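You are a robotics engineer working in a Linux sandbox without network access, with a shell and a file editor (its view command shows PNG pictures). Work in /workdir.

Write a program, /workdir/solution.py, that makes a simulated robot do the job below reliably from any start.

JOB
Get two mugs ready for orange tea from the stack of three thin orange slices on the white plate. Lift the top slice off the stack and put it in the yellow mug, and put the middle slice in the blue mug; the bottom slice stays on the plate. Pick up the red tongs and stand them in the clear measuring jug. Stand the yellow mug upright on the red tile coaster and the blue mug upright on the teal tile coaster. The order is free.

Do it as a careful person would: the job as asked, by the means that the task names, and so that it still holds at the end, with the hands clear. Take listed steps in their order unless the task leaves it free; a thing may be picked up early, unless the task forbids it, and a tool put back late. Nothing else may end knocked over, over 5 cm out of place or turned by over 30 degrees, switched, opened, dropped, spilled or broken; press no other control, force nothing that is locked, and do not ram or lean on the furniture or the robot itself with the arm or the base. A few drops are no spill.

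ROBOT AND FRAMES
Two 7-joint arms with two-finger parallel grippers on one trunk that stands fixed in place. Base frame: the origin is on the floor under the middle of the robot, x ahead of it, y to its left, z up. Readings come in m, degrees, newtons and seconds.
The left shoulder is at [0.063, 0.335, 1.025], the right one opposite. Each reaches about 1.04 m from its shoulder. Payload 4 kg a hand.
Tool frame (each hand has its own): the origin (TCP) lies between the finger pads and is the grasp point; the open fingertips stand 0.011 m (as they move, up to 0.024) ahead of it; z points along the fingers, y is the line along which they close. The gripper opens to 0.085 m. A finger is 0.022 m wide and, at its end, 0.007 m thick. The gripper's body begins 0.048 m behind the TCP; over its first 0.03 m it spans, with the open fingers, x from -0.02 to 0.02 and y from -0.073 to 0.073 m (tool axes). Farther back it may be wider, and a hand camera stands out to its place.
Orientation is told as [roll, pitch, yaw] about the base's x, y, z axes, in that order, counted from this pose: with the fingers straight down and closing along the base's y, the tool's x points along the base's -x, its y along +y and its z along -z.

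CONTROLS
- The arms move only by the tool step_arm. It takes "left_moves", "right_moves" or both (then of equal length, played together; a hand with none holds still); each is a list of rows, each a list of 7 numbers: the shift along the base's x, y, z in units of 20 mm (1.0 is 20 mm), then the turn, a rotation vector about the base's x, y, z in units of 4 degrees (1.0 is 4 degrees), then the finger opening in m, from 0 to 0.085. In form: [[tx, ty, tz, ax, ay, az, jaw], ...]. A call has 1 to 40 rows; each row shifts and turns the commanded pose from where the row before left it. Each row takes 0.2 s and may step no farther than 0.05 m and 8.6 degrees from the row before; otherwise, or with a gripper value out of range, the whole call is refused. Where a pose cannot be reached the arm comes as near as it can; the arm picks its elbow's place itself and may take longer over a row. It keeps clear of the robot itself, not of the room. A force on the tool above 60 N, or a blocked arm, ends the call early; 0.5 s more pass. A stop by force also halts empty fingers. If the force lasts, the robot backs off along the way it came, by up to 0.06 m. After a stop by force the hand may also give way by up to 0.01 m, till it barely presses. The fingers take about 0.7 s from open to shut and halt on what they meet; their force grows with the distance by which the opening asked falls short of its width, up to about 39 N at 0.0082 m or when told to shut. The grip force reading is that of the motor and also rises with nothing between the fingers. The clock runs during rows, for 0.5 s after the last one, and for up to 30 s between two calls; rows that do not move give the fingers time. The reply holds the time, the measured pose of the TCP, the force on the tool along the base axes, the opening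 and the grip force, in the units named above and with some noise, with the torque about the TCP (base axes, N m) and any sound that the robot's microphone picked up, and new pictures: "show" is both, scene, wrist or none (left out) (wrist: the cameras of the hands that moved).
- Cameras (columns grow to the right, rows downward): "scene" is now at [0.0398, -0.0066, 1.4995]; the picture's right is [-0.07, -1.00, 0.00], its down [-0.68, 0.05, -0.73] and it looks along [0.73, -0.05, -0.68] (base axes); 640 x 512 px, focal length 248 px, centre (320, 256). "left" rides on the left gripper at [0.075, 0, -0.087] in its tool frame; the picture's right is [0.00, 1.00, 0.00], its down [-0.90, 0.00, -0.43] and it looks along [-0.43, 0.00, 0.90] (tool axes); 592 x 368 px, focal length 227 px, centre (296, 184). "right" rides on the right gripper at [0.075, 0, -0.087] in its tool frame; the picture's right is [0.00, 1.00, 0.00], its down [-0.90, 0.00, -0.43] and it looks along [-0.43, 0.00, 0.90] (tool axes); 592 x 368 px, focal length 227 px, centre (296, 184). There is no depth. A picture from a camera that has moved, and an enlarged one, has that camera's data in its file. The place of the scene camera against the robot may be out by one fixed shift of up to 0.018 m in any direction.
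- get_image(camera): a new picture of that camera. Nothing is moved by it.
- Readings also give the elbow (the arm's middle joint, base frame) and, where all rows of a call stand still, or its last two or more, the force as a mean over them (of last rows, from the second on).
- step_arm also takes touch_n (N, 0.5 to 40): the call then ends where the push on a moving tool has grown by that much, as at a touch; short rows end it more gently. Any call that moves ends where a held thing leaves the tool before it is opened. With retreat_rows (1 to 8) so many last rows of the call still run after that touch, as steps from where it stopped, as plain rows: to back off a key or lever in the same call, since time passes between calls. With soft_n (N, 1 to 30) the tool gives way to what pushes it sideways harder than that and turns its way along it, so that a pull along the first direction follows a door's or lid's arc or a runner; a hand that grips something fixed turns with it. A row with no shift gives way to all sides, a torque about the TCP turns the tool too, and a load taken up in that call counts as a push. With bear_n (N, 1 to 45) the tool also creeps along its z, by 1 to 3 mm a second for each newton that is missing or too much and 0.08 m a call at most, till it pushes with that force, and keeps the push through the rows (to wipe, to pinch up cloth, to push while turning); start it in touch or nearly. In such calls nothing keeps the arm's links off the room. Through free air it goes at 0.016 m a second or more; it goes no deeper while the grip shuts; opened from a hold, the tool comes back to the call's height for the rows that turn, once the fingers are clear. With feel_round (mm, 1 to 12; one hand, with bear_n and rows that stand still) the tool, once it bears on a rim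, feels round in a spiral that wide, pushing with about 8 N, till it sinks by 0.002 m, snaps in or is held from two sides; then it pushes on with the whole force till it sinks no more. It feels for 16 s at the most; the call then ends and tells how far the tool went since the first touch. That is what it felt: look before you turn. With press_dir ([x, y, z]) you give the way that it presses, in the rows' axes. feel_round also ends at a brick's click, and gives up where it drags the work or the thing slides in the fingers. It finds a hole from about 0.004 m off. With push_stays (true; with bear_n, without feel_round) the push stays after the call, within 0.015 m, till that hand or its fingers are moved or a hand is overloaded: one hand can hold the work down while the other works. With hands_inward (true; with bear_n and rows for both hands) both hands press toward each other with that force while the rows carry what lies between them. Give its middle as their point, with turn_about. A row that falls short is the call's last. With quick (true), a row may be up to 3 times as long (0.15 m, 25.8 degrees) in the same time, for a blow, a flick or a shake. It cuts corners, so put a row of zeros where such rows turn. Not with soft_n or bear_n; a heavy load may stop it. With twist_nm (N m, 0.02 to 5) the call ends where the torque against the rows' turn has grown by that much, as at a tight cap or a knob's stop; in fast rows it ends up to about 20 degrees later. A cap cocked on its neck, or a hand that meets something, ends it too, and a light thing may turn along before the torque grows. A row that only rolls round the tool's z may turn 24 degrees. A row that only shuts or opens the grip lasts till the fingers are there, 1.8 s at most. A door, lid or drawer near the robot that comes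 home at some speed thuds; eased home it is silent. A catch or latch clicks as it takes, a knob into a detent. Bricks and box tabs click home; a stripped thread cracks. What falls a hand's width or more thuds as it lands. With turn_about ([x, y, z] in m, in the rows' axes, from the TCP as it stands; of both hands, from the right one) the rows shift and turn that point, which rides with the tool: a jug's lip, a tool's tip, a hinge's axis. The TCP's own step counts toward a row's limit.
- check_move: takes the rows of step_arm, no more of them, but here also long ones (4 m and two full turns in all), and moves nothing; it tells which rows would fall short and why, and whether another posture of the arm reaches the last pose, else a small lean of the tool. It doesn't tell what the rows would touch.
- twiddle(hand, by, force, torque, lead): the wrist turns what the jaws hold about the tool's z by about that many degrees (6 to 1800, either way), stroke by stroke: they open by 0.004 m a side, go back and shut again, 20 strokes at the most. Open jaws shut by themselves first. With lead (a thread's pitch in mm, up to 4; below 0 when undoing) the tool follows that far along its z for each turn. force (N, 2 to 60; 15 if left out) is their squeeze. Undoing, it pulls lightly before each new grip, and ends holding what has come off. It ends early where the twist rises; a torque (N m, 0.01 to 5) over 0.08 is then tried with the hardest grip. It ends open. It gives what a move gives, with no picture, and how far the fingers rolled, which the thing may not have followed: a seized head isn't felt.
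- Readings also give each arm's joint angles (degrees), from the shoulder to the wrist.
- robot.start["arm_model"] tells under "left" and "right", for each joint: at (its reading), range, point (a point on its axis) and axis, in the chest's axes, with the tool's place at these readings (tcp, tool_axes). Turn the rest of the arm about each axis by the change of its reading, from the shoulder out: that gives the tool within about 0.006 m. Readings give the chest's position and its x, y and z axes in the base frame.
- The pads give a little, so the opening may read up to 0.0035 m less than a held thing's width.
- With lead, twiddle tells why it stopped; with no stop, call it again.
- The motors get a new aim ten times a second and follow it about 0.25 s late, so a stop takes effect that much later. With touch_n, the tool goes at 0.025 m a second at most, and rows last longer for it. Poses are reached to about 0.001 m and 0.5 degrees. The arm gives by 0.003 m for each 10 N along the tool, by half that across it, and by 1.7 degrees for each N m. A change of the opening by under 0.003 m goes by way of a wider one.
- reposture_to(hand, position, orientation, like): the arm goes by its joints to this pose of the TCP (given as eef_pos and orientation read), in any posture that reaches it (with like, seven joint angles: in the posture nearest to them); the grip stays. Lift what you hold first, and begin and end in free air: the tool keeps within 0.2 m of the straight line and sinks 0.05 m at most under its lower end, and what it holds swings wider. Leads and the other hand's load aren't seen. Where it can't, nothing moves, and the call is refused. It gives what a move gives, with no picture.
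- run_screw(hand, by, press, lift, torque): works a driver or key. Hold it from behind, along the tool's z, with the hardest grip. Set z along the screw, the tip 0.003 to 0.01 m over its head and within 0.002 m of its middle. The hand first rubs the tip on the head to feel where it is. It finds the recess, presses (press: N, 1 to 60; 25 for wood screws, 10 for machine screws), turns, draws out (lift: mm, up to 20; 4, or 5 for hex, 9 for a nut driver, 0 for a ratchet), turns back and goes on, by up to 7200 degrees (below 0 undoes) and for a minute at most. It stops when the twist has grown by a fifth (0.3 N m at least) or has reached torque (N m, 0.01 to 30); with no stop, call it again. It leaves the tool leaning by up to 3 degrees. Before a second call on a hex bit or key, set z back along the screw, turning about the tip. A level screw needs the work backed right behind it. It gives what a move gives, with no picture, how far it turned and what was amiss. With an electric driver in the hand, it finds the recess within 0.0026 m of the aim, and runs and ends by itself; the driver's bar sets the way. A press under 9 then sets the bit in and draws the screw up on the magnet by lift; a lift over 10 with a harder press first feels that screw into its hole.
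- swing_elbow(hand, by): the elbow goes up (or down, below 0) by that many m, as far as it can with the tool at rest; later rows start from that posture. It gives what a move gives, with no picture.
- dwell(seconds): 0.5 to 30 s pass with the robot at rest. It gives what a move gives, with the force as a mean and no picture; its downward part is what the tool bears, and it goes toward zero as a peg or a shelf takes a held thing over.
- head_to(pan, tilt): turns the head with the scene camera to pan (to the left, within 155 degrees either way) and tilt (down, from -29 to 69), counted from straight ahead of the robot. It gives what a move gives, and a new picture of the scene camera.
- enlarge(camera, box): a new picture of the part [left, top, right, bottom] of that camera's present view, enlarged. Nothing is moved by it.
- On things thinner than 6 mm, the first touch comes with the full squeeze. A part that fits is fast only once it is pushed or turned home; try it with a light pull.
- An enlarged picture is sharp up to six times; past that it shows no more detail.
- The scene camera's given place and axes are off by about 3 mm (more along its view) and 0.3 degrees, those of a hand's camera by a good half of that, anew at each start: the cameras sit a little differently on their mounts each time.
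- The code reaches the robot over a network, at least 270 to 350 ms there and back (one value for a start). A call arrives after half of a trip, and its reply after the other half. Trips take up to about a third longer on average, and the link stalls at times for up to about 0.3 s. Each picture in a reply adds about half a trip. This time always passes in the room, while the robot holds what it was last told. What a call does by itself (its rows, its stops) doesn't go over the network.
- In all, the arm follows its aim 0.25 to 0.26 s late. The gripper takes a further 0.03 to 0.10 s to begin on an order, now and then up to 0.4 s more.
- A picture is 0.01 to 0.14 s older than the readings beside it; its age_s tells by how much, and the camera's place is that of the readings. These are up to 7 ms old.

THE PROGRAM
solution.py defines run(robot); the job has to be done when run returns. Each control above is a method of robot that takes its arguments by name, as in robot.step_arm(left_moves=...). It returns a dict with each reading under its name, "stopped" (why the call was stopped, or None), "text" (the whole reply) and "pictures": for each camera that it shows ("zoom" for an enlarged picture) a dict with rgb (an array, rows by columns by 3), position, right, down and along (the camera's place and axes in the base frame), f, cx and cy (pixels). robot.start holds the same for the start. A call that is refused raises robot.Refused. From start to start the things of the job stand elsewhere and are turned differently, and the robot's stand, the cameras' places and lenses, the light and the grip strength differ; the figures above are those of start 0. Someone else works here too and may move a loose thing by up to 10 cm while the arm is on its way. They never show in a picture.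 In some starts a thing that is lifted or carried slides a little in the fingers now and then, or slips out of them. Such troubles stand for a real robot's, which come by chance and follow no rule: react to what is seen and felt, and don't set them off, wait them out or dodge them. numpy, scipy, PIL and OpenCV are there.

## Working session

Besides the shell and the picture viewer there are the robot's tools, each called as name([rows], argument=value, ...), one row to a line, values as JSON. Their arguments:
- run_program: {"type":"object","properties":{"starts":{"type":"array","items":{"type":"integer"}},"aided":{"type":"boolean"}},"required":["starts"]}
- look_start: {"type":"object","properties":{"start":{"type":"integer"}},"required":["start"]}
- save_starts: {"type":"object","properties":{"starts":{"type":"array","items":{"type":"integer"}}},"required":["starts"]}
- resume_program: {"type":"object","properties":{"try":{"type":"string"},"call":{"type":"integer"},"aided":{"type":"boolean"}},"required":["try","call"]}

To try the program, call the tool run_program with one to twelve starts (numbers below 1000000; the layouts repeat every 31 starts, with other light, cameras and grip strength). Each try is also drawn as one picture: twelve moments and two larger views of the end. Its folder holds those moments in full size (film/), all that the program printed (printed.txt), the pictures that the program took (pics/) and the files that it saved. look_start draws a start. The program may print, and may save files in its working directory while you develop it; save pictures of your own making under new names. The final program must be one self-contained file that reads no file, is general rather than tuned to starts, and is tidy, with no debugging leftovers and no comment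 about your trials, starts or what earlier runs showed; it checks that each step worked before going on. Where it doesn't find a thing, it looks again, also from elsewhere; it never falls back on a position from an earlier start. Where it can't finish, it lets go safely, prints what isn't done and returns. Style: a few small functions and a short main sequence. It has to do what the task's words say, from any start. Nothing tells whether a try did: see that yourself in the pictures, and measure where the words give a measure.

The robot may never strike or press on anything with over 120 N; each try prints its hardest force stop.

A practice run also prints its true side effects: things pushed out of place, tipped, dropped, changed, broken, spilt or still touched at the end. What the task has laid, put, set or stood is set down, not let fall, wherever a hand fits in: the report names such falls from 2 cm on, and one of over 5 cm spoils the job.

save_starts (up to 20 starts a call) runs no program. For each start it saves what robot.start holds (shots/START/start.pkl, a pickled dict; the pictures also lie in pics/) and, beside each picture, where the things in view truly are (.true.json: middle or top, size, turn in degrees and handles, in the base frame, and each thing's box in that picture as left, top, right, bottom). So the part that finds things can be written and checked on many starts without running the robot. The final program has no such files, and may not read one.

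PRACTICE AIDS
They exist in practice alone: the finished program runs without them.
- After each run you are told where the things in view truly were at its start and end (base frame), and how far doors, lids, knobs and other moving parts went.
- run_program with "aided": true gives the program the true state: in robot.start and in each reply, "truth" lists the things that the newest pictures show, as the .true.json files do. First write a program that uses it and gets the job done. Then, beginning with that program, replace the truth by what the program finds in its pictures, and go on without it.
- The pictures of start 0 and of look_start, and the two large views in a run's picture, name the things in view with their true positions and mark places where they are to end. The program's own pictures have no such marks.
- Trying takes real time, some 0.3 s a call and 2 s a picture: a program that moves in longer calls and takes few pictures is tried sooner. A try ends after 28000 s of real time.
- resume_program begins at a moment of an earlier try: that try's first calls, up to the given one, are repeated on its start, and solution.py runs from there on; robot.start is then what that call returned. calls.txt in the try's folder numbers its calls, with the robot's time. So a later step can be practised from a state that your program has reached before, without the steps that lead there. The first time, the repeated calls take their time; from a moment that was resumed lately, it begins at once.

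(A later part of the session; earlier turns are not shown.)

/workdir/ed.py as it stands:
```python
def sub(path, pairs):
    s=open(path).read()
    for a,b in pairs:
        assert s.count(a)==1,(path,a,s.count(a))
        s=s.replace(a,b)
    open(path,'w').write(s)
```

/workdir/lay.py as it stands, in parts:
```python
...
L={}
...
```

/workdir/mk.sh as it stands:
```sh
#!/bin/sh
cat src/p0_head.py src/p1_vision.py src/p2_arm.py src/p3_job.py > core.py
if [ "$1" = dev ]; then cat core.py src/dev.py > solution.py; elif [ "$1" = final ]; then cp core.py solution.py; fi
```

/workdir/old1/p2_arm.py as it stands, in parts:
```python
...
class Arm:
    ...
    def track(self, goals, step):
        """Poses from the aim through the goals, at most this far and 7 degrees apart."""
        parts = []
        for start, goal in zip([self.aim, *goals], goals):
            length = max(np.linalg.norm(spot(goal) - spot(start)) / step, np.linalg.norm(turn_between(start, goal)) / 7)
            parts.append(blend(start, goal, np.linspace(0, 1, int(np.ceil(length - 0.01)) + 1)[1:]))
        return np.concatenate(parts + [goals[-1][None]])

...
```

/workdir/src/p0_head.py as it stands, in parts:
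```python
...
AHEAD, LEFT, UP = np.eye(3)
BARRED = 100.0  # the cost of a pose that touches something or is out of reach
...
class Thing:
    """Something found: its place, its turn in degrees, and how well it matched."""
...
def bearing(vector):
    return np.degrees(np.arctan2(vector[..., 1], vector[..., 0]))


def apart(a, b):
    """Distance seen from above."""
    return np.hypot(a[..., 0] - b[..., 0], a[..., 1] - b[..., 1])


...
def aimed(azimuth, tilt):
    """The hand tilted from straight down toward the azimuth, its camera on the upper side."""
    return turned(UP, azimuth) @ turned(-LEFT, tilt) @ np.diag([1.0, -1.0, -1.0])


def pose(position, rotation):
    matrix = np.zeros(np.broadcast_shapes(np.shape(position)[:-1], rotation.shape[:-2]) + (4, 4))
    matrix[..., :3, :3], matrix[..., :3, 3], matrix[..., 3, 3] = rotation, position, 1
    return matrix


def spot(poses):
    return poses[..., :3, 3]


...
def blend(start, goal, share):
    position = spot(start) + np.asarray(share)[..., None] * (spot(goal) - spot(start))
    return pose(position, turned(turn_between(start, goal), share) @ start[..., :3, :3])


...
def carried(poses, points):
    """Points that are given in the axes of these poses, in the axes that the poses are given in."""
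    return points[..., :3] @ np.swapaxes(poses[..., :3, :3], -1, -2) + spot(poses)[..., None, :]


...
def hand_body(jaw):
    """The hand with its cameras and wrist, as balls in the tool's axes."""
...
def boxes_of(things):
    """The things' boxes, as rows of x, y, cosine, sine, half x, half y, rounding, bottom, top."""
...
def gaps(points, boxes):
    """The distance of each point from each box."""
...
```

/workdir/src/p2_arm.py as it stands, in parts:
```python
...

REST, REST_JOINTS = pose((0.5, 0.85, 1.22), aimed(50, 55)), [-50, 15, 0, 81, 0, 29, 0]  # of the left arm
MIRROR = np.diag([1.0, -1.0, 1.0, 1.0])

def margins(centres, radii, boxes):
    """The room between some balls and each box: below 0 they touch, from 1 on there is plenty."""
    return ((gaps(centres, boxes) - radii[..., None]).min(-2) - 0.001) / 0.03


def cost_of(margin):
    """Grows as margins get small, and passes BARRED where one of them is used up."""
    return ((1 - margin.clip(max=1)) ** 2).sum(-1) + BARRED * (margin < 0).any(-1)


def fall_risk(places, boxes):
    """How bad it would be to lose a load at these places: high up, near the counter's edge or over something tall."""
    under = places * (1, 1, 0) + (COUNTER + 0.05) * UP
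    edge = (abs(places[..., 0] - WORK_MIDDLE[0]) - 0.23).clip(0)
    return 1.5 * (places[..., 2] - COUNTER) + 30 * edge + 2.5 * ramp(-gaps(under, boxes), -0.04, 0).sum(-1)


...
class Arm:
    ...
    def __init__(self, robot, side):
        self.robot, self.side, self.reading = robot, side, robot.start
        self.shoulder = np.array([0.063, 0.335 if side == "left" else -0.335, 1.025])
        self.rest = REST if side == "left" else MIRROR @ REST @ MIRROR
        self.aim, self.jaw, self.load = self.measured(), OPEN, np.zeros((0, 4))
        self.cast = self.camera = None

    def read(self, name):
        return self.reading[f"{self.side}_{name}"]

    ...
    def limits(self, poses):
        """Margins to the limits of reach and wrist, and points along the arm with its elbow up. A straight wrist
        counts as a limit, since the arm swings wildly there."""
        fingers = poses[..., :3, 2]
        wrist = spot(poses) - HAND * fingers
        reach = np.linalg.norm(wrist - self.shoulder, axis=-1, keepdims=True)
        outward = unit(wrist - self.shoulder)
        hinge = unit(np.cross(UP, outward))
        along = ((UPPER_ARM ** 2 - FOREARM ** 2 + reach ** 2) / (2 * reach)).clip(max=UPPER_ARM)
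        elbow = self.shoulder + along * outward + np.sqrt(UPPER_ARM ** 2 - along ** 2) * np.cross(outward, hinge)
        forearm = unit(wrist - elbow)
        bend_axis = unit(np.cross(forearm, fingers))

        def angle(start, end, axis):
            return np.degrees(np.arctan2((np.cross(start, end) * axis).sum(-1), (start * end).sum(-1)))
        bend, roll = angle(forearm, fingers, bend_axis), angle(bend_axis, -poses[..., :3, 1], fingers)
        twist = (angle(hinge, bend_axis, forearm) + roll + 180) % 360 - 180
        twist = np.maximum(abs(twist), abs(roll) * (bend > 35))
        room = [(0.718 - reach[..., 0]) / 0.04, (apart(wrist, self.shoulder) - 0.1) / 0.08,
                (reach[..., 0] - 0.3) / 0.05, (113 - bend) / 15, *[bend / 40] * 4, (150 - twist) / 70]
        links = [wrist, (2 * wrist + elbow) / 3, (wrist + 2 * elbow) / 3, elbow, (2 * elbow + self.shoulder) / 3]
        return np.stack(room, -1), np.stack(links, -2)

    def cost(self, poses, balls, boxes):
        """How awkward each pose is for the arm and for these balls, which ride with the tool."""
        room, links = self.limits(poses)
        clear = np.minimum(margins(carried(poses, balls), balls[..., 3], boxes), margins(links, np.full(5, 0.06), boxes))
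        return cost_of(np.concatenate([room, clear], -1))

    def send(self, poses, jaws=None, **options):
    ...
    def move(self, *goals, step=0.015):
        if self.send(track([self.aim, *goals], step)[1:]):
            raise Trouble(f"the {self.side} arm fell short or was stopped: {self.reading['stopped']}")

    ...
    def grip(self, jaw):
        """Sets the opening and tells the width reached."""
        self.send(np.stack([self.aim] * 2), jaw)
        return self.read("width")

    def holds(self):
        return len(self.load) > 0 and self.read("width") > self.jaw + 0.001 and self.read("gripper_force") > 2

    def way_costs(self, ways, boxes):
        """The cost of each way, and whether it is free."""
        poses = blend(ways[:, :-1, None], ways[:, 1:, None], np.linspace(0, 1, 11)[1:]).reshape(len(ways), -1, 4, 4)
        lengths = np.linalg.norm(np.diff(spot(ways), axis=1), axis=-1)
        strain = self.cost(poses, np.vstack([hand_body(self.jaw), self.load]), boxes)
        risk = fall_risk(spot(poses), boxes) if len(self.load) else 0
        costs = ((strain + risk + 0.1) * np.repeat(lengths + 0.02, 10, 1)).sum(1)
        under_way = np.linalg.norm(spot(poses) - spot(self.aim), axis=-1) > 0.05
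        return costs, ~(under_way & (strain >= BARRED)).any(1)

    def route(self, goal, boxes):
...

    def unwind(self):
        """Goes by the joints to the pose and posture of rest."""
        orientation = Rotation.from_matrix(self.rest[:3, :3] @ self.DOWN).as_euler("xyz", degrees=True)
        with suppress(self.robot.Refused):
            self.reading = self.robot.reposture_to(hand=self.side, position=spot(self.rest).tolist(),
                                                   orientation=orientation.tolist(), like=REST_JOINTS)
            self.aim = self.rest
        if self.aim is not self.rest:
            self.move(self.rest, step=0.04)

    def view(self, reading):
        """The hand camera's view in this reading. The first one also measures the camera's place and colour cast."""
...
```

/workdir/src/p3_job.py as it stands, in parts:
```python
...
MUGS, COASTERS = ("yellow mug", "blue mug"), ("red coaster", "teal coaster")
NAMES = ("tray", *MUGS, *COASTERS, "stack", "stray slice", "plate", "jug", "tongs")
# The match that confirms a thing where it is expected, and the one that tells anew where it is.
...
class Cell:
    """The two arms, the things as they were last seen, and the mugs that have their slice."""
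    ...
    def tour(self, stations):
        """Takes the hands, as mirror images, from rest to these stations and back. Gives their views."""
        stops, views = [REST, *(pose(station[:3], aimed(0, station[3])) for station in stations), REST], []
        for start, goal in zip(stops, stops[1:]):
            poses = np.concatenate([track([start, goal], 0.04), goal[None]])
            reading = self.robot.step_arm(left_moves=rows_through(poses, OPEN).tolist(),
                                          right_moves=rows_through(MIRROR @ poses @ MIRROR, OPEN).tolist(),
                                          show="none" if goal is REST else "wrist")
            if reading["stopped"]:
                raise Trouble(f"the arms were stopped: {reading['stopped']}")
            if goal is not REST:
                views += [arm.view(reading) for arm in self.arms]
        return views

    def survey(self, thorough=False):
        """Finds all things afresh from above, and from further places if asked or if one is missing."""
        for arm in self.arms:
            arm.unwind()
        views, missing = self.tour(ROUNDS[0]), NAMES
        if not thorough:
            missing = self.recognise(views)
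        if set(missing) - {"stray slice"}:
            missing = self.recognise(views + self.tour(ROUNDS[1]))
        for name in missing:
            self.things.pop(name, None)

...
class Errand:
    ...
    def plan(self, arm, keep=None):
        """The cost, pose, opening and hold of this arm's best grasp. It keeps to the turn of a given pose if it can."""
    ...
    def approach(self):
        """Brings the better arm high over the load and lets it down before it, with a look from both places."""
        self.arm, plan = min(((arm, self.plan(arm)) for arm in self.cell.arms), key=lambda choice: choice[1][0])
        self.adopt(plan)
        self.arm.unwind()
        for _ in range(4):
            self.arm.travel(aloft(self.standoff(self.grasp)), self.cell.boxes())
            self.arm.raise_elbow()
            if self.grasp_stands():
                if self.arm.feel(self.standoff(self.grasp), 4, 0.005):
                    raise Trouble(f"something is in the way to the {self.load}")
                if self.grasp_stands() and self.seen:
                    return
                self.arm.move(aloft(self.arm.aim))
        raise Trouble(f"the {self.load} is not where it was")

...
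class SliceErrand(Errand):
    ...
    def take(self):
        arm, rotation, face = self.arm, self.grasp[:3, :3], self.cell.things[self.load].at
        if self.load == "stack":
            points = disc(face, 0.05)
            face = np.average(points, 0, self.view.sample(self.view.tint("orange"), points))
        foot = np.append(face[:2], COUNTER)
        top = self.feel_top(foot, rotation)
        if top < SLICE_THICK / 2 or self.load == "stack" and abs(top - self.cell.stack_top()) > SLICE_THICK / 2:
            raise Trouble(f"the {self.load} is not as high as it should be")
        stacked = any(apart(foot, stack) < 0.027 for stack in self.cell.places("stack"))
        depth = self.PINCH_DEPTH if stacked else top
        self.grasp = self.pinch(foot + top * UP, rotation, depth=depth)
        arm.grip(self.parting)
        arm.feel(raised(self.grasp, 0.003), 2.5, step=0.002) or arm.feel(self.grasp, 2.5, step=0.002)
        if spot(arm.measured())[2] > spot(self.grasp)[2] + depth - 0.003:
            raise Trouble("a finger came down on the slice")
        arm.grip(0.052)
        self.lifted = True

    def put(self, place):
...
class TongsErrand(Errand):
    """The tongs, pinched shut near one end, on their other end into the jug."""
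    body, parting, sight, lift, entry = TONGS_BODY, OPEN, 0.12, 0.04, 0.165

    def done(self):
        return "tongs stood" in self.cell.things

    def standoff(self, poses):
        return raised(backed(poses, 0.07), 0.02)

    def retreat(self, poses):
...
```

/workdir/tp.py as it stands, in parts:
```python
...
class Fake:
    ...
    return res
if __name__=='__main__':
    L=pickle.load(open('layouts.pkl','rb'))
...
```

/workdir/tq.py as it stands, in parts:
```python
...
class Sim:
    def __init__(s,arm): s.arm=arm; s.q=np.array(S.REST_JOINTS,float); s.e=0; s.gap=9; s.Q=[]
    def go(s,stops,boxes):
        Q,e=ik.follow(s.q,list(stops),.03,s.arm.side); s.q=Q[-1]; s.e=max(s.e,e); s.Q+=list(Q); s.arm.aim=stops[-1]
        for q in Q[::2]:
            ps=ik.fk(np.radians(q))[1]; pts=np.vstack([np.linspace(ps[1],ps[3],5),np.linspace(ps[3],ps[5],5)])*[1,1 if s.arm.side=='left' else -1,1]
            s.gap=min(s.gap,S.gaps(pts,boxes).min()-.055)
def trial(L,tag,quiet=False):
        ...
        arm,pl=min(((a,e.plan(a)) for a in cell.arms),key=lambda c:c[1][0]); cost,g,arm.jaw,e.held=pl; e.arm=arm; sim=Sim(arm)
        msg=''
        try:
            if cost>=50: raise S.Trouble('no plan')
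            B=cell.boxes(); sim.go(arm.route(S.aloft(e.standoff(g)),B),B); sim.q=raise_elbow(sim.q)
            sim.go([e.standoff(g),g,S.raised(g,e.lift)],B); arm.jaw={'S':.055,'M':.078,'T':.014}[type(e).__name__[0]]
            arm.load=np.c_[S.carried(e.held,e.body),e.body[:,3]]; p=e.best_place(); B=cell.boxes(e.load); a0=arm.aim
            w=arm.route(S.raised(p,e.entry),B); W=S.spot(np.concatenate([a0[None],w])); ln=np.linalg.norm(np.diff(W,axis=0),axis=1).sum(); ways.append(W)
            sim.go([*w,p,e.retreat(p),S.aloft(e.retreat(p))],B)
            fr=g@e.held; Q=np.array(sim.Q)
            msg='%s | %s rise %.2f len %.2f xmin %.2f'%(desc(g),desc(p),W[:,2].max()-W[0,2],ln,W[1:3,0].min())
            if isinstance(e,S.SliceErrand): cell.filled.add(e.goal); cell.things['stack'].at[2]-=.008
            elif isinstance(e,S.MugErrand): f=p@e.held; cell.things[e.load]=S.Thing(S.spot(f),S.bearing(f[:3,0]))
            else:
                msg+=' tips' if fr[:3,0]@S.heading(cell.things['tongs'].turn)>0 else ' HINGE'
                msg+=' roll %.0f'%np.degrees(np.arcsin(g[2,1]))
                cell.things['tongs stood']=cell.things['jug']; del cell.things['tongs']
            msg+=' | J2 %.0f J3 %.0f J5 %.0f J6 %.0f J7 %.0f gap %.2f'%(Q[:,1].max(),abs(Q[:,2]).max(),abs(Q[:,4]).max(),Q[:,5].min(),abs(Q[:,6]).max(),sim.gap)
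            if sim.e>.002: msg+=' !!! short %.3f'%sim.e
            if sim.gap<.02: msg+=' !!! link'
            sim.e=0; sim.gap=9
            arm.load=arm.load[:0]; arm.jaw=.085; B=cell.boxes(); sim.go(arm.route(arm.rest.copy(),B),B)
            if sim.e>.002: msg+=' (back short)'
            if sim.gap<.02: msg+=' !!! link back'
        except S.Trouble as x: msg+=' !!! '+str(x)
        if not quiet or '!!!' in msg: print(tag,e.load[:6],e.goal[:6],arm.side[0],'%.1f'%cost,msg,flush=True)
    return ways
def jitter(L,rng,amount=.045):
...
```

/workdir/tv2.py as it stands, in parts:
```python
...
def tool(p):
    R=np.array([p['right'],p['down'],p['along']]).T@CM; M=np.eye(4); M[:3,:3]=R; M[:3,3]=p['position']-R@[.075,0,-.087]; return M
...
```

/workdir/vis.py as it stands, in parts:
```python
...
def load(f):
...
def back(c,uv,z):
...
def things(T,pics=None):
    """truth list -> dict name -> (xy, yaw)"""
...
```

```bash
cd /workdir; cp -r src src_010; python3 - <<'E'
from ed import sub
sub('src/p2_arm.py',[
('''REST, REST_JOINTS = pose((0.5, 0.85, 1.22), aimed(50, 55)), [-50, 15, 0, 81, 0, 29, 0]  # of the left arm
''','''# Two poses of the left hand with their joint angles: out of the way, and ahead of the shoulder.
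REST, REST_JOINTS = pose((0.5, 0.85, 1.22), aimed(50, 55)), [-50, 15, 0, 81, 0, 29, 0]
FRONT, FRONT_JOINTS = pose((0.46, 0.34, 1.25), aimed(0, 8)), [0, 10, 0, 59, 0, 103, 0]
'''),
('''        self.rest = REST if side == "left" else MIRROR @ REST @ MIRROR
''','''        self.rest, self.front = (p if side == "left" else MIRROR @ p @ MIRROR for p in (REST, FRONT))
'''),
('''    def cost(self, poses, balls, boxes):
        """How awkward each pose is for the arm and for these balls, which ride with the tool."""
        room, links = self.limits(poses)
        clear = np.minimum(margins(carried(poses, balls), balls[..., 3], boxes), margins(links, np.full(5, 0.06), boxes))
        return cost_of(np.concatenate([room, clear], -1))
''','''    def leeway(self, poses, balls, boxes):
        """Margins to the arm's limits, and from the boxes to the arm and to these balls, which ride with the tool."""
        room, links = self.limits(poses)
        return room, np.minimum(margins(carried(poses, balls), balls[..., 3], boxes), margins(links, np.full(5, 0.06), boxes))

    def cost(self, poses, balls, boxes):
        return cost_of(np.concatenate(self.leeway(poses, balls, boxes), -1))
'''),
('''        return len(self.load) > 0 and self.read("width") > self.jaw + 0.001 and self.read("gripper_force") > 2
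''','''        return self.read("width") > 0.004 and self.read("gripper_force") > 1.5
'''),
('''        """The cost of each way, and whether it is free."""
        poses = blend(ways[:, :-1, None], ways[:, 1:, None], np.linspace(0, 1, 11)[1:]).reshape(len(ways), -1, 4, 4)
        lengths = np.linalg.norm(np.diff(spot(ways), axis=1), axis=-1)
        strain = self.cost(poses, np.vstack([hand_body(self.jaw), self.load]), boxes)
        risk = fall_risk(spot(poses), boxes) if len(self.load) else 0
        costs = ((strain + risk + 0.1) * np.repeat(lengths + 0.02, 10, 1)).sum(1)
        under_way = np.linalg.norm(spot(poses) - spot(self.aim), axis=-1) > 0.05
        return costs, ~(under_way & (strain >= BARRED)).any(1)
''','''        """The cost of each way, and whether it is free: well clear of all things, or as clear as one of its ends."""
        poses = blend(ways[:, :-1, None], ways[:, 1:, None], np.linspace(0, 1, 18)).reshape(len(ways), -1, 4, 4)
        lengths = np.linalg.norm(np.diff(spot(ways), axis=1), axis=-1)
        room, clear = self.leeway(poses, np.vstack([hand_body(self.jaw), self.load]), boxes)
        spare = np.concatenate([room, clear - 0.9], -1)
        lack = (spare[:, [0, -1]].min(1, keepdims=True).clip(max=0) - 0.1 - spare).clip(0).sum(-1)
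        strain = cost_of(np.concatenate([room, clear], -1).clip(0)) + BARRED * (lack + (lack > 0))
        risk = fall_risk(spot(poses), boxes) if len(self.load) else 0
        return ((strain + risk + 0.1) * np.repeat(lengths + 0.1, 18, 1)).sum(1), ~lack.any(1)
'''),
('''    def unwind(self):
        """Goes by the joints to the pose and posture of rest."""
        orientation = Rotation.from_matrix(self.rest[:3, :3] @ self.DOWN).as_euler("xyz", degrees=True)
        with suppress(self.robot.Refused):
            self.reading = self.robot.reposture_to(hand=self.side, position=spot(self.rest).tolist(),
                                                   orientation=orientation.tolist(), like=REST_JOINTS)
            self.aim = self.rest
        if self.aim is not self.rest:
            self.move(self.rest, step=0.04)
''','''    def unwind(self, goal, joints):
        """Goes by the joints to this pose and posture, or else straight to the pose."""
        orientation = Rotation.from_matrix(goal[:3, :3] @ self.DOWN).as_euler("xyz", degrees=True)
        try:
            self.reading = self.robot.reposture_to(hand=self.side, position=spot(goal).tolist(),
                                                   orientation=orientation.tolist(), like=joints)
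            self.aim = goal
        except self.robot.Refused:
            self.move(goal, step=0.04)
'''),
])
sub('src/p3_job.py',[
('''        """Takes the hands, as mirror images, from rest to these stations and back. Gives their views."""
        stops, views = [REST, *(pose(station[:3], aimed(0, station[3])) for station in stations), REST], []
''','''        """Takes the hands, as mirror images, to these stations and then to rest. Gives their views."""
        for arm in self.arms:
            arm.unwind(arm.front, FRONT_JOINTS)
        stops, views = [FRONT, *(pose(station[:3], aimed(0, station[3])) for station in stations), REST], []
'''),
('''            if goal is not REST:
                views += [arm.view(reading) for arm in self.arms]
        return views
''','''            if goal is not REST:
                views += [arm.view(reading) for arm in self.arms]
        for arm in self.arms:
            arm.aim = arm.rest
        return views
'''),
('''        for arm in self.arms:
            arm.unwind()
        views, missing''','''        views, missing'''),
('''        self.arm.unwind()
''','''        self.arm.unwind(self.arm.rest, REST_JOINTS)
'''),
('''        arm.grip(0.052)
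        self.lifted = True
''','''        for jaw in (0.066, 0.0555, 0.052):  # a firm squeeze would crush the slice
            if not arm.holds():
                arm.grip(jaw)
        self.lifted = True
'''),
('''OPEN, 0.12, 0.04, 0.165''','''OPEN, 0.12, 0.04, 0.178'''),
])
E
./mk.sh dev; python3 - <<'E'
s=open('/workdir/tq.py').read()
s=s.replace('''    def go(s,stops,boxes):
''','''    def fine(s,stops,boxes):
        a=s.arm; P=S.track([a.aim,*stops],.004); P=np.concatenate([S.blend(P[:-1],P[1:],np.full(len(P)-1,f)) for f in (0,.33,.66)]); balls=np.vstack([S.hand_body(a.jaw),a.load])
        c=S.margins(S.carried(P,balls),balls[:,3],boxes)*.03+.001; e=S.margins(S.carried(np.array([a.aim,stops[-1]]),balls),balls[:,3],boxes).min(0)*.03+.001
        return c.min(), (c.min(0)-e.clip(max=.025)).min()
    def go(s,stops,boxes):
''')
s=s.replace('''            sim.go([*w,p,''','''            cl=sim.fine(w,B)
            sim.go([*w,p,''')
s=s.replace('''            if sim.e>.002: msg+=' !!! short %.3f'%sim.e''','''            msg+=' clear %.3f %.3f %.1fs'%(*cl,time.time()-t)
            if cl[1]<-.008: msg+=' !!! clear'
            if sim.e>.002: msg+=' !!! short %.3f'%sim.e''')
open('/workdir/tq.py','w').write(s)
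E
(python3 tq.py 0 1 2 3 4 5 6 7 8 9 > tq_a.out &  python3 tq.py 10 11 12 13 14 15 16 17 18 19 > tq_b.out; wait); cat tq_a.out tq_b.out | cut -c1-200 | grep -E "tongs|!!!|short"
```

```text
0 tongs jug l 2.1 az  16 t 25 r  -0 | az -60 t 82 r 180 rise 0.28 len 0.53 xmin 0.54 tips roll 0 | J2 47 J3 26 J5 77 J6 30 J7 63 gap 0.14 clear 0.039 0.014 1.4s
2 tongs jug l 2.6 az  29 t 25 r   0 | az -75 t 48 r 180 rise 0.29 len 0.41 xmin 0.46 HINGE roll 0 | J2 34 J3 7 J5 46 J6 30 J7 77 gap 0.14 clear 0.035 0.010 1.4s
3 tongs jug l 2.6 az -72 t 25 r   0 | az  90 t 48 r-180 rise 0.29 len 0.38 xmin 0.45 HINGE roll 0 | J2 39 J3 40 J5 50 J6 29 J7 89 gap 0.12 clear 0.033 0.008 1.2s
4 tongs jug l 4.7 az  34 t 55 r   0 | az  45 t 52 r 180 rise 0.33 len 0.73 xmin 0.47 HINGE roll 0 | J2 70 J3 29 J5 56 J6 29 J7 88 gap 0.07 clear 0.039 0.014 1.2s !!! the left arm finds no free way
5 tongs jug l 2.5 az  21 t 25 r  -0 | az -75 t 48 r 180 rise 0.29 len 0.67 xmin 0.45 HINGE roll 0 | J2 40 J3 10 J5 49 J6 30 J7 97 gap 0.14 clear 0.026 0.001 1.1s
6 tongs jug l 3.0 az  -3 t 25 r   0 | az -90 t 48 r-180 rise 0.29 len 0.54 xmin 0.58 HINGE roll 0 | J2 44 J3 16 J5 44 J6 30 J7 106 gap 0.14 clear 0.027 0.002 0.9s
7 yellow red co r 0.2 az   0 t 35 r   0 | az  -2 t 35 r  -0 rise 0.00 len 0.32 xmin 0.52 | J2 16 J3 162 J5 24 J6 33 J7 74 gap 0.22 clear 0.032 0.007 1.1s (back short)
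7 tongs jug l 2.9 az  -3 t 25 r   0 | az -60 t 48 r 180 rise 0.29 len 0.58 xmin 0.55 HINGE roll 0 | J2 41 J3 15 J5 50 J6 30 J7 91 gap 0.18 clear 0.025 0.000 1.3s
8 tongs jug l 2.7 az  26 t 25 r   0 | az -75 t 82 r 180 rise 0.28 len 0.52 xmin 0.45 HINGE roll 0 | J2 45 J3 30 J5 70 J6 30 J7 65 gap 0.11 clear 0.020 0.000 1.3s
9 tongs jug l 2.3 az   5 t 25 r  -0 | az  90 t 48 r-180 rise 0.29 len 0.52 xmin 0.54 tips roll 0 | J2 36 J3 23 J5 55 J6 30 J7 89 gap 0.15 clear 0.024 -0.001 1.1s
10 tongs jug l 2.0 az -47 t 25 r   0 | az  60 t 48 r 180 rise 0.29 len 0.58 xmin 0.56 tips roll 0 | J2 47 J3 32 J5 54 J6 30 J7 95 gap 0.13 clear 0.029 0.004 1.4s
11 tongs jug l 4.6 az -66 t 37 r-157 | az -30 t 38 r  -0 rise 0.30 len 0.63 xmin 0.52 HINGE roll 14 | J2 60 J3 25 J5 31 J6 34 J7 86 gap 0.11 clear 0.001 0.000 1.5s
12 tongs jug l 2.0 az -53 t 25 r   0 | az  60 t 82 r-180 rise 0.28 len 0.50 xmin 0.44 tips roll 0 | J2 43 J3 34 J5 72 J6 29 J7 64 gap 0.11 clear 0.037 0.012 1.3s
13 tongs jug l 3.1 az -69 t 15 r   0 | az  45 t 92 r 180 rise 0.28 len 0.45 xmin 0.45 tips roll 0 | J2 46 J3 35 J5 82 J6 29 J7 71 gap 0.11 clear 0.022 -0.000 1.1s
14 tongs jug l 4.3 az -61 t 46 r-167 | az  15 t 28 r  -0 rise 0.30 len 0.44 xmin 0.67 tips roll 9 | J2 65 J3 26 J5 42 J6 33 J7 99 gap 0.05 clear 0.027 0.002 1.2s
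15 yellow red co r 0.2 az  12 t 35 r   0 | az  19 t 35 r  -0 rise 0.00 len 0.26 xmin 0.59 | J2 12 J3 175 J5 31 J6 31 J7 55 gap 0.22 clear 0.032 0.007 1.0s (back short)
15 tongs jug l 3.8 az -49 t 16 r  25 | az  60 t 92 r 180 rise 0.28 len 0.63 xmin 0.55 HINGE roll -7 | J2 54 J3 35 J5 83 J6 29 J7 88 gap 0.10 clear 0.018 0.000 1.0s
17 tongs jug l 4.9 az -61 t 31 r-142 | az -45 t 48 r  -0 rise 0.31 len 0.93 xmin 0.56 tips roll 19 | J2 60 J3 48 J5 56 J6 26 J7 86 gap 0.11 clear 0.035 0.010 1.7s
```

```bash
cd /workdir; cat lay.py; python3 -c "
import pickle; L=pickle.load(open('layouts.pkl','rb')); print(list(L)); print(L[0])"; cat tq_a.out tq_b.out | grep -oE "J3 [0-9]+" | sort -k2 -n | tail -12 | tr '\n' ' '
```

```text
import pickle,core as S,numpy as np
from vis import *
AL=np.array([-.4312,0,.9023]); DN=np.array([-.9023,0,-.4312]); CM=np.array([[0,1.,0],DN,AL])
def tool(p):
    R=np.array([p['right'],p['down'],p['along']]).T@CM; M=np.eye(4); M[:3,:3]=R; M[:3,3]=p['position']-R@[.075,0,-.087]; return M
L={}
for s,P,T in surveys():
    vs=[]
    for h in('left','right'):
        ps=[p for c,p in P[3:] if c==h][:2]; v=[S.View(p,.085) for p in ps]; tt=[tool(p) for p in ps]
        a,b,ab=S.camera_shift(v[:1],tt[:1]),S.camera_shift(v[1:],tt[1:]),S.camera_shift(v,tt)
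        print(s,h,np.round(1000*(a-ab),1),np.round(1000*(b-ab),1),end=' ')
        vs+=[S.View(p,.085,t[:3,:3]@ab,v[0].cast) for p,t in zip(ps,tt)]
    print()
    th=lambda m,z=0:(np.append(m[0],.875+z),m[1])
    ft=[th(m)[0] for m in T['mugs']]
    c={k:S.find_coaster(vs,k,ft) for k in('red','teal')}; tr=S.find_tray(vs)
    L[s]={'yellow mug':th(T['mugs'][0]),'blue mug':th(T['mugs'][1]),'red coaster':(c['red'].at,c['red'].turn),'teal coaster':(c['teal'].at,c['teal'].turn),'stack':th(T['slice'],.029),'plate':th((T['slice'][0]+[.017,.03],0)),'jug':th(T['jug']),'tongs':th(T['tongs']),'tray':(tr.at,0)}
pickle.dump(L,open('layouts.pkl','wb'))
[0, 2, 3, 4, 5, 6, 7, 8, 9, 10, 11, 12, 13, 14, 15, 17]
{'yellow mug': (array([0.47298067, 0.00186023, 0.875     ]), -19.0), 'blue mug': (array([ 0.50204912, -0.15646134,  0.875     ]), -103.0), 'red coaster': (array([ 0.849, -0.087,  0.875]), np.float64(41.5)), 'teal coaster': (array([ 0.649, -0.089,  0.875]), np.float64(78.5)), 'stack': (array([ 0.56 , -0.431,  0.904]), 0), 'plate': (array([ 0.577, -0.401,  0.875]), 0), 'jug': (array([0.512     , 0.21887564, 0.875     ]), 120.0), 'tongs': (array([0.78082365, 0.14017792, 0.875     ]), 16.0), 'tray': (array([0.69 , 0.476, 0.875]), 0)}
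J3 47 J3 47 J3 48 J3 48 J3 52 J3 63 J3 64 J3 65 J3 68 J3 69 J3 162 J3 175 
```

```bash
cd /workdir; python3 - <<'E'
import pickle,re,numpy as np,core as S
L=pickle.load(open('layouts.pkl','rb'))
for s in (1,16,18,19):
    D={}
    for l in open('runs/009_start%d/log.txt'%s):
        if l.startswith('ERRAND'): break
        m=re.match(r'\s+F (.+?) \[(.+?)\] (\S+) m(\S+)',l)
        if m and m.group(1)!='stray slice': D[m.group(1)]=(np.array(m.group(2).split(),float),float(m.group(3)))
    L[s]=D; print(s,{k:v[0][:2].round(2).tolist() for k,v in D.items()})
pickle.dump(dict(sorted(L.items())),open('layouts.pkl','wb'))
from ed import sub
sub('src/p2_arm.py',[
('''        room = [(0.718 - reach[..., 0]) / 0.04, (apart(wrist, self.shoulder) - 0.1) / 0.08,
''','''        lean = ((elbow - self.shoulder) * np.cross(hinge, UP)).sum(-1)
        room = [(0.718 - reach[..., 0]) / 0.04, (apart(wrist, self.shoulder) - 0.1) / 0.08, lean.clip(0) / 0.08,
'''),
('''"""Margins to the limits of reach and wrist, and points along the arm with its elbow up. A straight wrist
        counts as a limit, since the arm swings wildly there."""''','''"""Margins to the limits of reach and wrist, and points along the arm with its elbow up. A plumb upper arm
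        and a straight wrist count as limits, since the arm swings wildly there."""'''),
])
E
./mk.sh dev; (python3 tq.py 0 1 2 3 4 5 6 7 8 9 > tq_a.out &  python3 tq.py 10 11 12 13 14 15 16 17 18 19 > tq_b.out; wait); cat tq_a.out tq_b.out | cut -c1-200 | grep -E "^(1|16|18|19) tongs|!!!|short|^(7|9|15) yellow"; cat tq_a.out tq_b.out | grep -oE "J3 [0-9]+" | sort -k2 -n | tail -12 | tr '\n' ' '
```

```text
1 {'tray': [0.71, 0.53], 'yellow mug': [0.62, 0.02], 'blue mug': [0.49, -0.03], 'red coaster': [0.75, 0.24], 'teal coaster': [0.77, -0.15], 'stack': [0.56, -0.27], 'plate': [0.57, -0.24], 'jug': [0.48, 0.4], 'tongs': [0.66, 0.29]}
16 {'tray': [0.71, 0.53], 'yellow mug': [0.51, 0.21], 'blue mug': [0.59, -0.05], 'red coaster': [0.83, 0.03], 'teal coaster': [0.82, -0.12], 'stack': [0.59, -0.31], 'plate': [0.61, -0.28], 'jug': [0.48, 0.42], 'tongs': [0.79, 0.38]}
18 {'tray': [0.7, 0.53], 'yellow mug': [0.46, 0.03], 'blue mug': [0.53, -0.19], 'red coaster': [0.78, 0.1], 'teal coaster': [0.8, -0.29], 'stack': [0.56, -0.41], 'plate': [0.58, -0.38], 'jug': [0.48, 0.32], 'tongs': [0.61, 0.13]}
19 {'tray': [0.71, 0.48], 'yellow mug': [0.59, 0.07], 'blue mug': [0.47, -0.18], 'red coaster': [0.8, -0.09], 'teal coaster': [0.89, -0.25], 'stack': [0.67, -0.36], 'plate': [0.68, -0.33], 'jug': [0.57, 0.21], 'tongs': [0.76, 0.3]}
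1 tongs jug l 2.8 az -90 t 25 r 180 | az -60 t 48 r  -0 rise 0.29 len 0.56 xmin 0.46 HINGE roll -0 | J2 49 J3 23 J5 48 J6 34 J7 114 gap 0.11 clear 0.026 0.001 1.2s
4 tongs jug l 4.7 az  34 t 55 r   0 | az  45 t 52 r 180 rise 0.33 len 0.73 xmin 0.47 HINGE roll 0 | J2 70 J3 29 J5 56 J6 29 J7 88 gap 0.07 clear 0.039 0.014 1.0s !!! the left arm finds no free way
7 yellow red co r 0.2 az   0 t 35 r   0 | az  -2 t 35 r  -0 rise 0.00 len 0.32 xmin 0.52 | J2 53 J3 13 J5 51 J6 30 J7 99 gap 0.22 clear 0.032 0.007 1.0s
9 yellow red co r 0.6 az  24 t 35 r   0 | az  16 t 35 r   0 rise 0.00 len 0.47 xmin 0.62 | J2 59 J3 27 J5 43 J6 28 J7 60 gap 0.20 clear 0.026 0.001 1.5s
15 yellow red co r 0.2 az  12 t 35 r   0 | az  19 t 35 r  -0 rise 0.00 len 0.26 xmin 0.59 | J2 56 J3 19 J5 42 J6 30 J7 74 gap 0.22 clear 0.032 0.007 1.4s
16 tongs jug l 2.5 az  67 t 35 r  -0 | az -45 t 72 r 180 rise 0.29 len 0.83 xmin 0.48 tips roll 0 | J2 58 J3 19 J5 71 J6 30 J7 98 gap 0.20 clear 0.026 0.001 1.1s
18 tongs jug l 2.3 az -91 t 15 r   0 | az  60 t 58 r-180 rise 0.29 len 0.57 xmin 0.58 tips roll 0 | J2 53 J3 43 J5 63 J6 30 J7 91 gap 0.17 clear 0.030 0.005 1.5s
19 tongs jug l 2.2 az -46 t 25 r   0 | az  60 t 48 r 180 rise 0.29 len 0.41 xmin 0.58 tips roll 0 | J2 47 J3 31 J5 52 J6 29 J7 91 gap 0.10 clear 0.035 0.010 1.4s
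J3 53 J3 54 J3 54 J3 56 J3 57 J3 57 J3 57 J3 59 J3 61 J3 62 J3 66 J3 67 
```

```bash
cd /workdir; cat > t20.py <<'E'
"""how often is there no tongs plan in jittered layouts; draws them"""
import pickle,sys,numpy as np,core as S,tq,cv2
from tp import Fake,desc
L=pickle.load(open('layouts.pkl','rb'))
def cell_of(M,moved=True):
    cell=S.Cell.__new__(S.Cell); cell.arms=[S.Arm(Fake(),h) for h in('left','right')]; cell.filled=set()
    cell.things={k:S.Thing(v[0].copy(),v[1]) for k,v in M.items()}
    if moved:
        for m,c in zip(S.MUGS,S.COASTERS): cell.things[m]=S.Thing(cell.things[c].at+.008*S.UP,cell.things[m].turn)
    return cell
def draw(cell,txt):
    x,y=np.mgrid[1.15:.35:-.0025,.8:-.3:-.0025]; pts=np.stack([x,y,0*x],-1); im=np.full(x.shape+(3,),255,np.uint8)
    for k,t in cell.things.items():
        b=S.boxes_of({k:t})
        for r in b:
            top=r[8]-.875; r=r.copy(); r[7]=-1; im[S.gaps(pts,r[None])[...,0]<=0]=(0,0,255) if k=='tongs' else (int(220-top*900),)*3
    cv2.putText(im,txt,(5,20),0,.6,(255,0,0),1); return im
if __name__=='__main__':
    ims=[];C=[]
    for seed in range(int(sys.argv[1]),int(sys.argv[2])):
        rng=np.random.default_rng(seed); M=tq.jitter(L[list(L)[seed%len(L)]],rng)
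        if not M: continue
        c=[]
        for moved in (True,False):
            cell=cell_of(M,moved); e=S.TongsErrand(cell,'tongs','jug','')
            c.append(min(e.plan(a)[0] for a in cell.arms))
            if c[0]<50: break
        C.append(c[0])
        if c[0]>=50: ims.append(draw(cell_of(M),'%d %.0f %.0f'%(seed,*c))); print(seed,np.round(c),M['tongs'],M['jug'][0])
    print(len(C),np.percentile(C,[10,50,80,90]))
    ims=ims[:12]; ims+=[ims[0]*0]*(-len(ims)%4)
    cv2.imwrite('v/noplan.png',np.vstack([np.hstack(ims[i:i+4]) for i in range(0,len(ims),4)]))
E
python3 t20.py 0 100
```

```text
4 [251. 251.] (array([0.9890362 , 0.23835166, 0.875     ]), -101.88719048808177) [0.49843124 0.27899451 0.875     ]
44 [229. 229.] (array([0.9947759 , 0.19869467, 0.875     ]), 119.10210383336693) [0.51552901 0.20452967 0.875     ]
100 [2.08296919 2.67501724 3.33716297 4.41437989]
```

```bash
cd /workdir; python3 - <<'E'
import pickle,numpy as np,core as S
L=pickle.load(open('layouts.pkl','rb'))
for s,M in L.items():
    at,t=M['tongs']; r=at-[.063,.335,0]; print(s,at[:2].round(2),'yaw %4.0f'%t,'r %.2f'%np.hypot(*r[:2]),'rel %4.0f'%((t-S.bearing(r)+180)%360-180),'jug',M['jug'][0][:2].round(2),'tray',M['tray'][0][:2].round(2),'coasters',M['red coaster'][0][:2].round(2),M['teal coaster'][0][:2].round(2),'stack',M['stack'][0][:2].round(2))
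E
```

```text
0 [0.78 0.14] yaw   16 r 0.74 rel   31 jug [0.51 0.22] tray [0.69 0.48] coasters [ 0.85 -0.09] [ 0.65 -0.09] stack [ 0.56 -0.43]
1 [0.66 0.29] yaw   90 r 0.60 rel   94 jug [0.48 0.4 ] tray [0.71 0.53] coasters [0.75 0.24] [ 0.77 -0.15] stack [ 0.56 -0.27]
2 [0.69 0.38] yaw -151 r 0.63 rel -155 jug [0.45 0.38] tray [0.69 0.52] coasters [0.72 0.11] [ 0.71 -0.12] stack [ 0.5  -0.31]
3 [0.62 0.28] yaw  108 r 0.56 rel  114 jug [0.45 0.39] tray [0.7  0.53] coasters [0.7 0. ] [ 0.84 -0.3 ] stack [ 0.56 -0.39]
4 [0.97 0.24] yaw -146 r 0.92 rel -140 jug [0.52 0.24] tray [0.71 0.38] coasters [ 0.93 -0.1 ] [ 0.98 -0.22] stack [ 0.7  -0.46]
5 [0.74 0.3 ] yaw -159 r 0.68 rel -156 jug [0.47 0.34] tray [0.7  0.52] coasters [ 0.8  -0.08] [ 0.74 -0.23] stack [ 0.5  -0.31]
6 [0.75 0.26] yaw  177 r 0.69 rel -176 jug [0.52 0.15] tray [0.7  0.47] coasters [ 0.68 -0.24] [ 0.85 -0.12] stack [ 0.56 -0.46]
7 [ 0.64 -0.03] yaw  177 r 0.68 rel -151 jug [0.54 0.4 ] tray [0.7  0.53] coasters [0.73 0.07] [ 0.68 -0.18] stack [ 0.56 -0.45]
8 [0.78 0.33] yaw -154 r 0.72 rel -153 jug [0.46 0.17] tray [0.7  0.42] coasters [ 0.82 -0.04] [ 0.66 -0.04] stack [ 0.5  -0.41]
9 [0.74 0.3 ] yaw    5 r 0.67 rel    8 jug [0.47 0.42] tray [0.7  0.53] coasters [ 0.86 -0.06] [0.8 0.1] stack [ 0.56 -0.26]
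10 [0.73 0.14] yaw  -47 r 0.69 rel  -30 jug [0.5  0.25] tray [0.71 0.42] coasters [ 0.61 -0.13] [ 0.77 -0.47] stack [ 0.56 -0.48]
11 [0.81 0.15] yaw   95 r 0.77 rel  109 jug [0.58 0.31] tray [0.7  0.48] coasters [0.9  0.13] [ 0.93 -0.01] stack [ 0.65 -0.36]
12 [0.72 0.26] yaw  -53 r 0.66 rel  -46 jug [0.47 0.36] tray [0.7  0.48] coasters [0.84 0.06] [ 0.76 -0.11] stack [ 0.52 -0.36]
13 [0.65 0.24] yaw  -69 r 0.60 rel  -60 jug [0.49 0.29] tray [0.69 0.42] coasters [0.76 0.04] [ 0.57 -0.09] stack [ 0.49 -0.41]
14 [0.87 0.09] yaw  -70 r 0.85 rel  -53 jug [0.65 0.28] tray [0.7  0.42] coasters [0.71 0.08] [ 0.94 -0.14] stack [ 0.72 -0.41]
15 [0.73 0.43] yaw  107 r 0.68 rel   99 jug [0.51 0.42] tray [0.71 0.58] coasters [0.77 0.09] [ 0.86 -0.05] stack [ 0.56 -0.33]
16 [0.79 0.38] yaw   67 r 0.72 rel   63 jug [0.48 0.42] tray [0.71 0.53] coasters [0.83 0.03] [ 0.82 -0.12] stack [ 0.59 -0.31]
17 [0.81 0.19] yaw  -95 r 0.76 rel  -84 jug [0.51 0.16] tray [0.7  0.47] coasters [0.71 0.08] [ 0.69 -0.05] stack [ 0.56 -0.44]
18 [0.61 0.13] yaw  -91 r 0.58 rel  -71 jug [0.48 0.32] tray [0.7  0.53] coasters [0.78 0.1 ] [ 0.8  -0.29] stack [ 0.56 -0.41]
19 [0.76 0.3 ] yaw  -46 r 0.70 rel  -43 jug [0.57 0.21] tray [0.71 0.48] coasters [ 0.8  -0.09] [ 0.89 -0.25] stack [ 0.67 -0.36]
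```

```bash
cd /workdir; cat > sv.py <<'E'
import re,sys,glob,numpy as np
for f in sorted(glob.glob('runs/%s_start*/log.txt'%sys.argv[1])):
    out=[];n=0;cur=None;R=[]
    for l in open(f):
        if l.startswith('SURVEY'): cur={};R.append(cur)
        if l.startswith('ERRAND'): cur=None
        m=re.match(r'\s+F (.+?) \[(.+?)\] (\S+) m(\S+)',l)
        if m and cur is not None: cur[m.group(1)]=float(m.group(4))
        m=re.match(r'\s+V find_stood_tongs (\S+)',l)
        if m and cur is not None: cur['stood']=float(m.group(1))
    keys=['tray','yellow mug','blue mug','red coaster','teal coaster','stack','plate','jug','tongs']
    print(f.split('/')[1][4:].ljust(9),len(R),' '.join('%s %.2f/%.2f'%(k[:4],R[0].get(k,0),min(r.get(k,9) for r in R[:-1] or R)) for k in keys),'stray %.2f'%max(r.get('stray slice',0) for r in R),'stood %.2f'%R[-1].get('stood',0))
E
python3 sv.py 010; grep -c "both" runs/010_start*/log.txt | tr '\n' ' '
```

```text
start12   8 tray 0.71/0.66 yell 0.79/0.74 blue 0.74/0.72 red  0.76/0.03 teal 0.80/0.37 stac 0.81/0.80 plat 0.72/0.70 jug 0.43/0.41 tong 0.97/0.96 stray 0.05 stood 0.75
start14   6 tray 0.60/0.57 yell 0.75/0.75 blue 0.79/0.66 red  0.84/0.34 teal 0.84/0.52 stac 0.74/0.60 plat 0.71/0.70 jug 0.79/0.79 tong 0.97/0.97 stray -0.00 stood 0.70
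start33   1 tray 0.00/9.00 yell 0.00/9.00 blue 0.00/9.00 red  0.00/9.00 teal 0.00/9.00 stac 0.00/9.00 plat 0.00/9.00 jug 0.00/9.00 tong 0.00/9.00 stray 0.00 stood 0.00
start34   6 tray 0.86/0.86 yell 0.82/0.75 blue 0.72/0.70 red  0.81/0.34 teal 0.77/0.27 stac 0.83/0.82 plat 0.68/0.68 jug 0.49/0.48 tong 0.95/0.94 stray -0.00 stood 0.72
start36   6 tray 0.89/0.88 yell 0.77/0.77 blue 0.74/0.74 red  0.82/0.26 teal 0.79/0.31 stac 0.71/0.71 plat 0.70/0.70 jug 0.53/0.53 tong 0.95/0.95 stray -0.00 stood 0.61
start37   9 tray 0.54/0.49 yell 0.79/0.70 blue 0.73/0.69 red  0.60/0.06 teal 0.80/0.38 stac 0.89/0.83 plat 0.66/0.66 jug 0.65/0.64 tong 0.93/0.92 stray 0.06 stood 0.73
start39   6 tray 0.76/0.71 yell 0.82/0.76 blue 0.72/0.72 red  0.84/0.30 teal 0.84/0.44 stac 0.56/0.44 plat 0.74/0.71 jug 0.71/0.71 tong 0.94/0.94 stray -0.00 stood 0.66
start41   8 tray 0.68/0.67 yell 0.81/0.78 blue 0.78/0.68 red  0.83/0.22 teal 0.84/0.29 stac 0.72/0.47 plat 0.70/0.70 jug 0.68/0.67 tong 0.97/0.97 stray 0.03 stood 0.77
start44   7 tray 0.61/0.59 yell 0.81/0.76 blue 0.76/0.74 red  0.85/0.26 teal 0.79/0.48 stac 0.83/0.83 plat 0.69/0.69 jug 0.70/0.70 tong 0.98/0.97 stray -0.00 stood 0.66
start46   7 tray 0.73/0.68 yell 0.79/0.75 blue 0.74/0.72 red  0.84/0.47 teal 0.85/0.41 stac 0.54/0.50 plat 0.72/0.72 jug 0.59/0.58 tong 0.95/0.94 stray 0.04 stood 0.82
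start7    6 tray 0.82/0.80 yell 0.80/0.77 blue 0.76/0.76 red  0.85/0.47 teal 0.68/0.48 stac 0.86/0.74 plat 0.70/0.70 jug 0.62/0.60 tong 0.94/0.94 stray 0.03 stood 0.76
start9    6 tray 0.89/0.89 yell 0.77/0.74 blue 0.76/0.76 red  0.84/0.11 teal 0.85/0.64 stac 0.83/0.81 plat 0.72/0.72 jug 0.54/0.54 tong 0.94/0.93 stray -0.00 stood 0.00
runs/010_start12/log.txt:38 runs/010_start14/log.txt:24 runs/010_start33/log.txt:0 runs/010_start34/log.txt:27 runs/010_start36/log.txt:24 runs/010_start37/log.txt:45 runs/010_start39/log.txt:24 runs/010_start41/log.txt:38 runs/010_start44/log.txt:31 runs/010_start46/log.txt:31 runs/010_start7/log.txt:24 runs/010_start9/log.txt:27 
```

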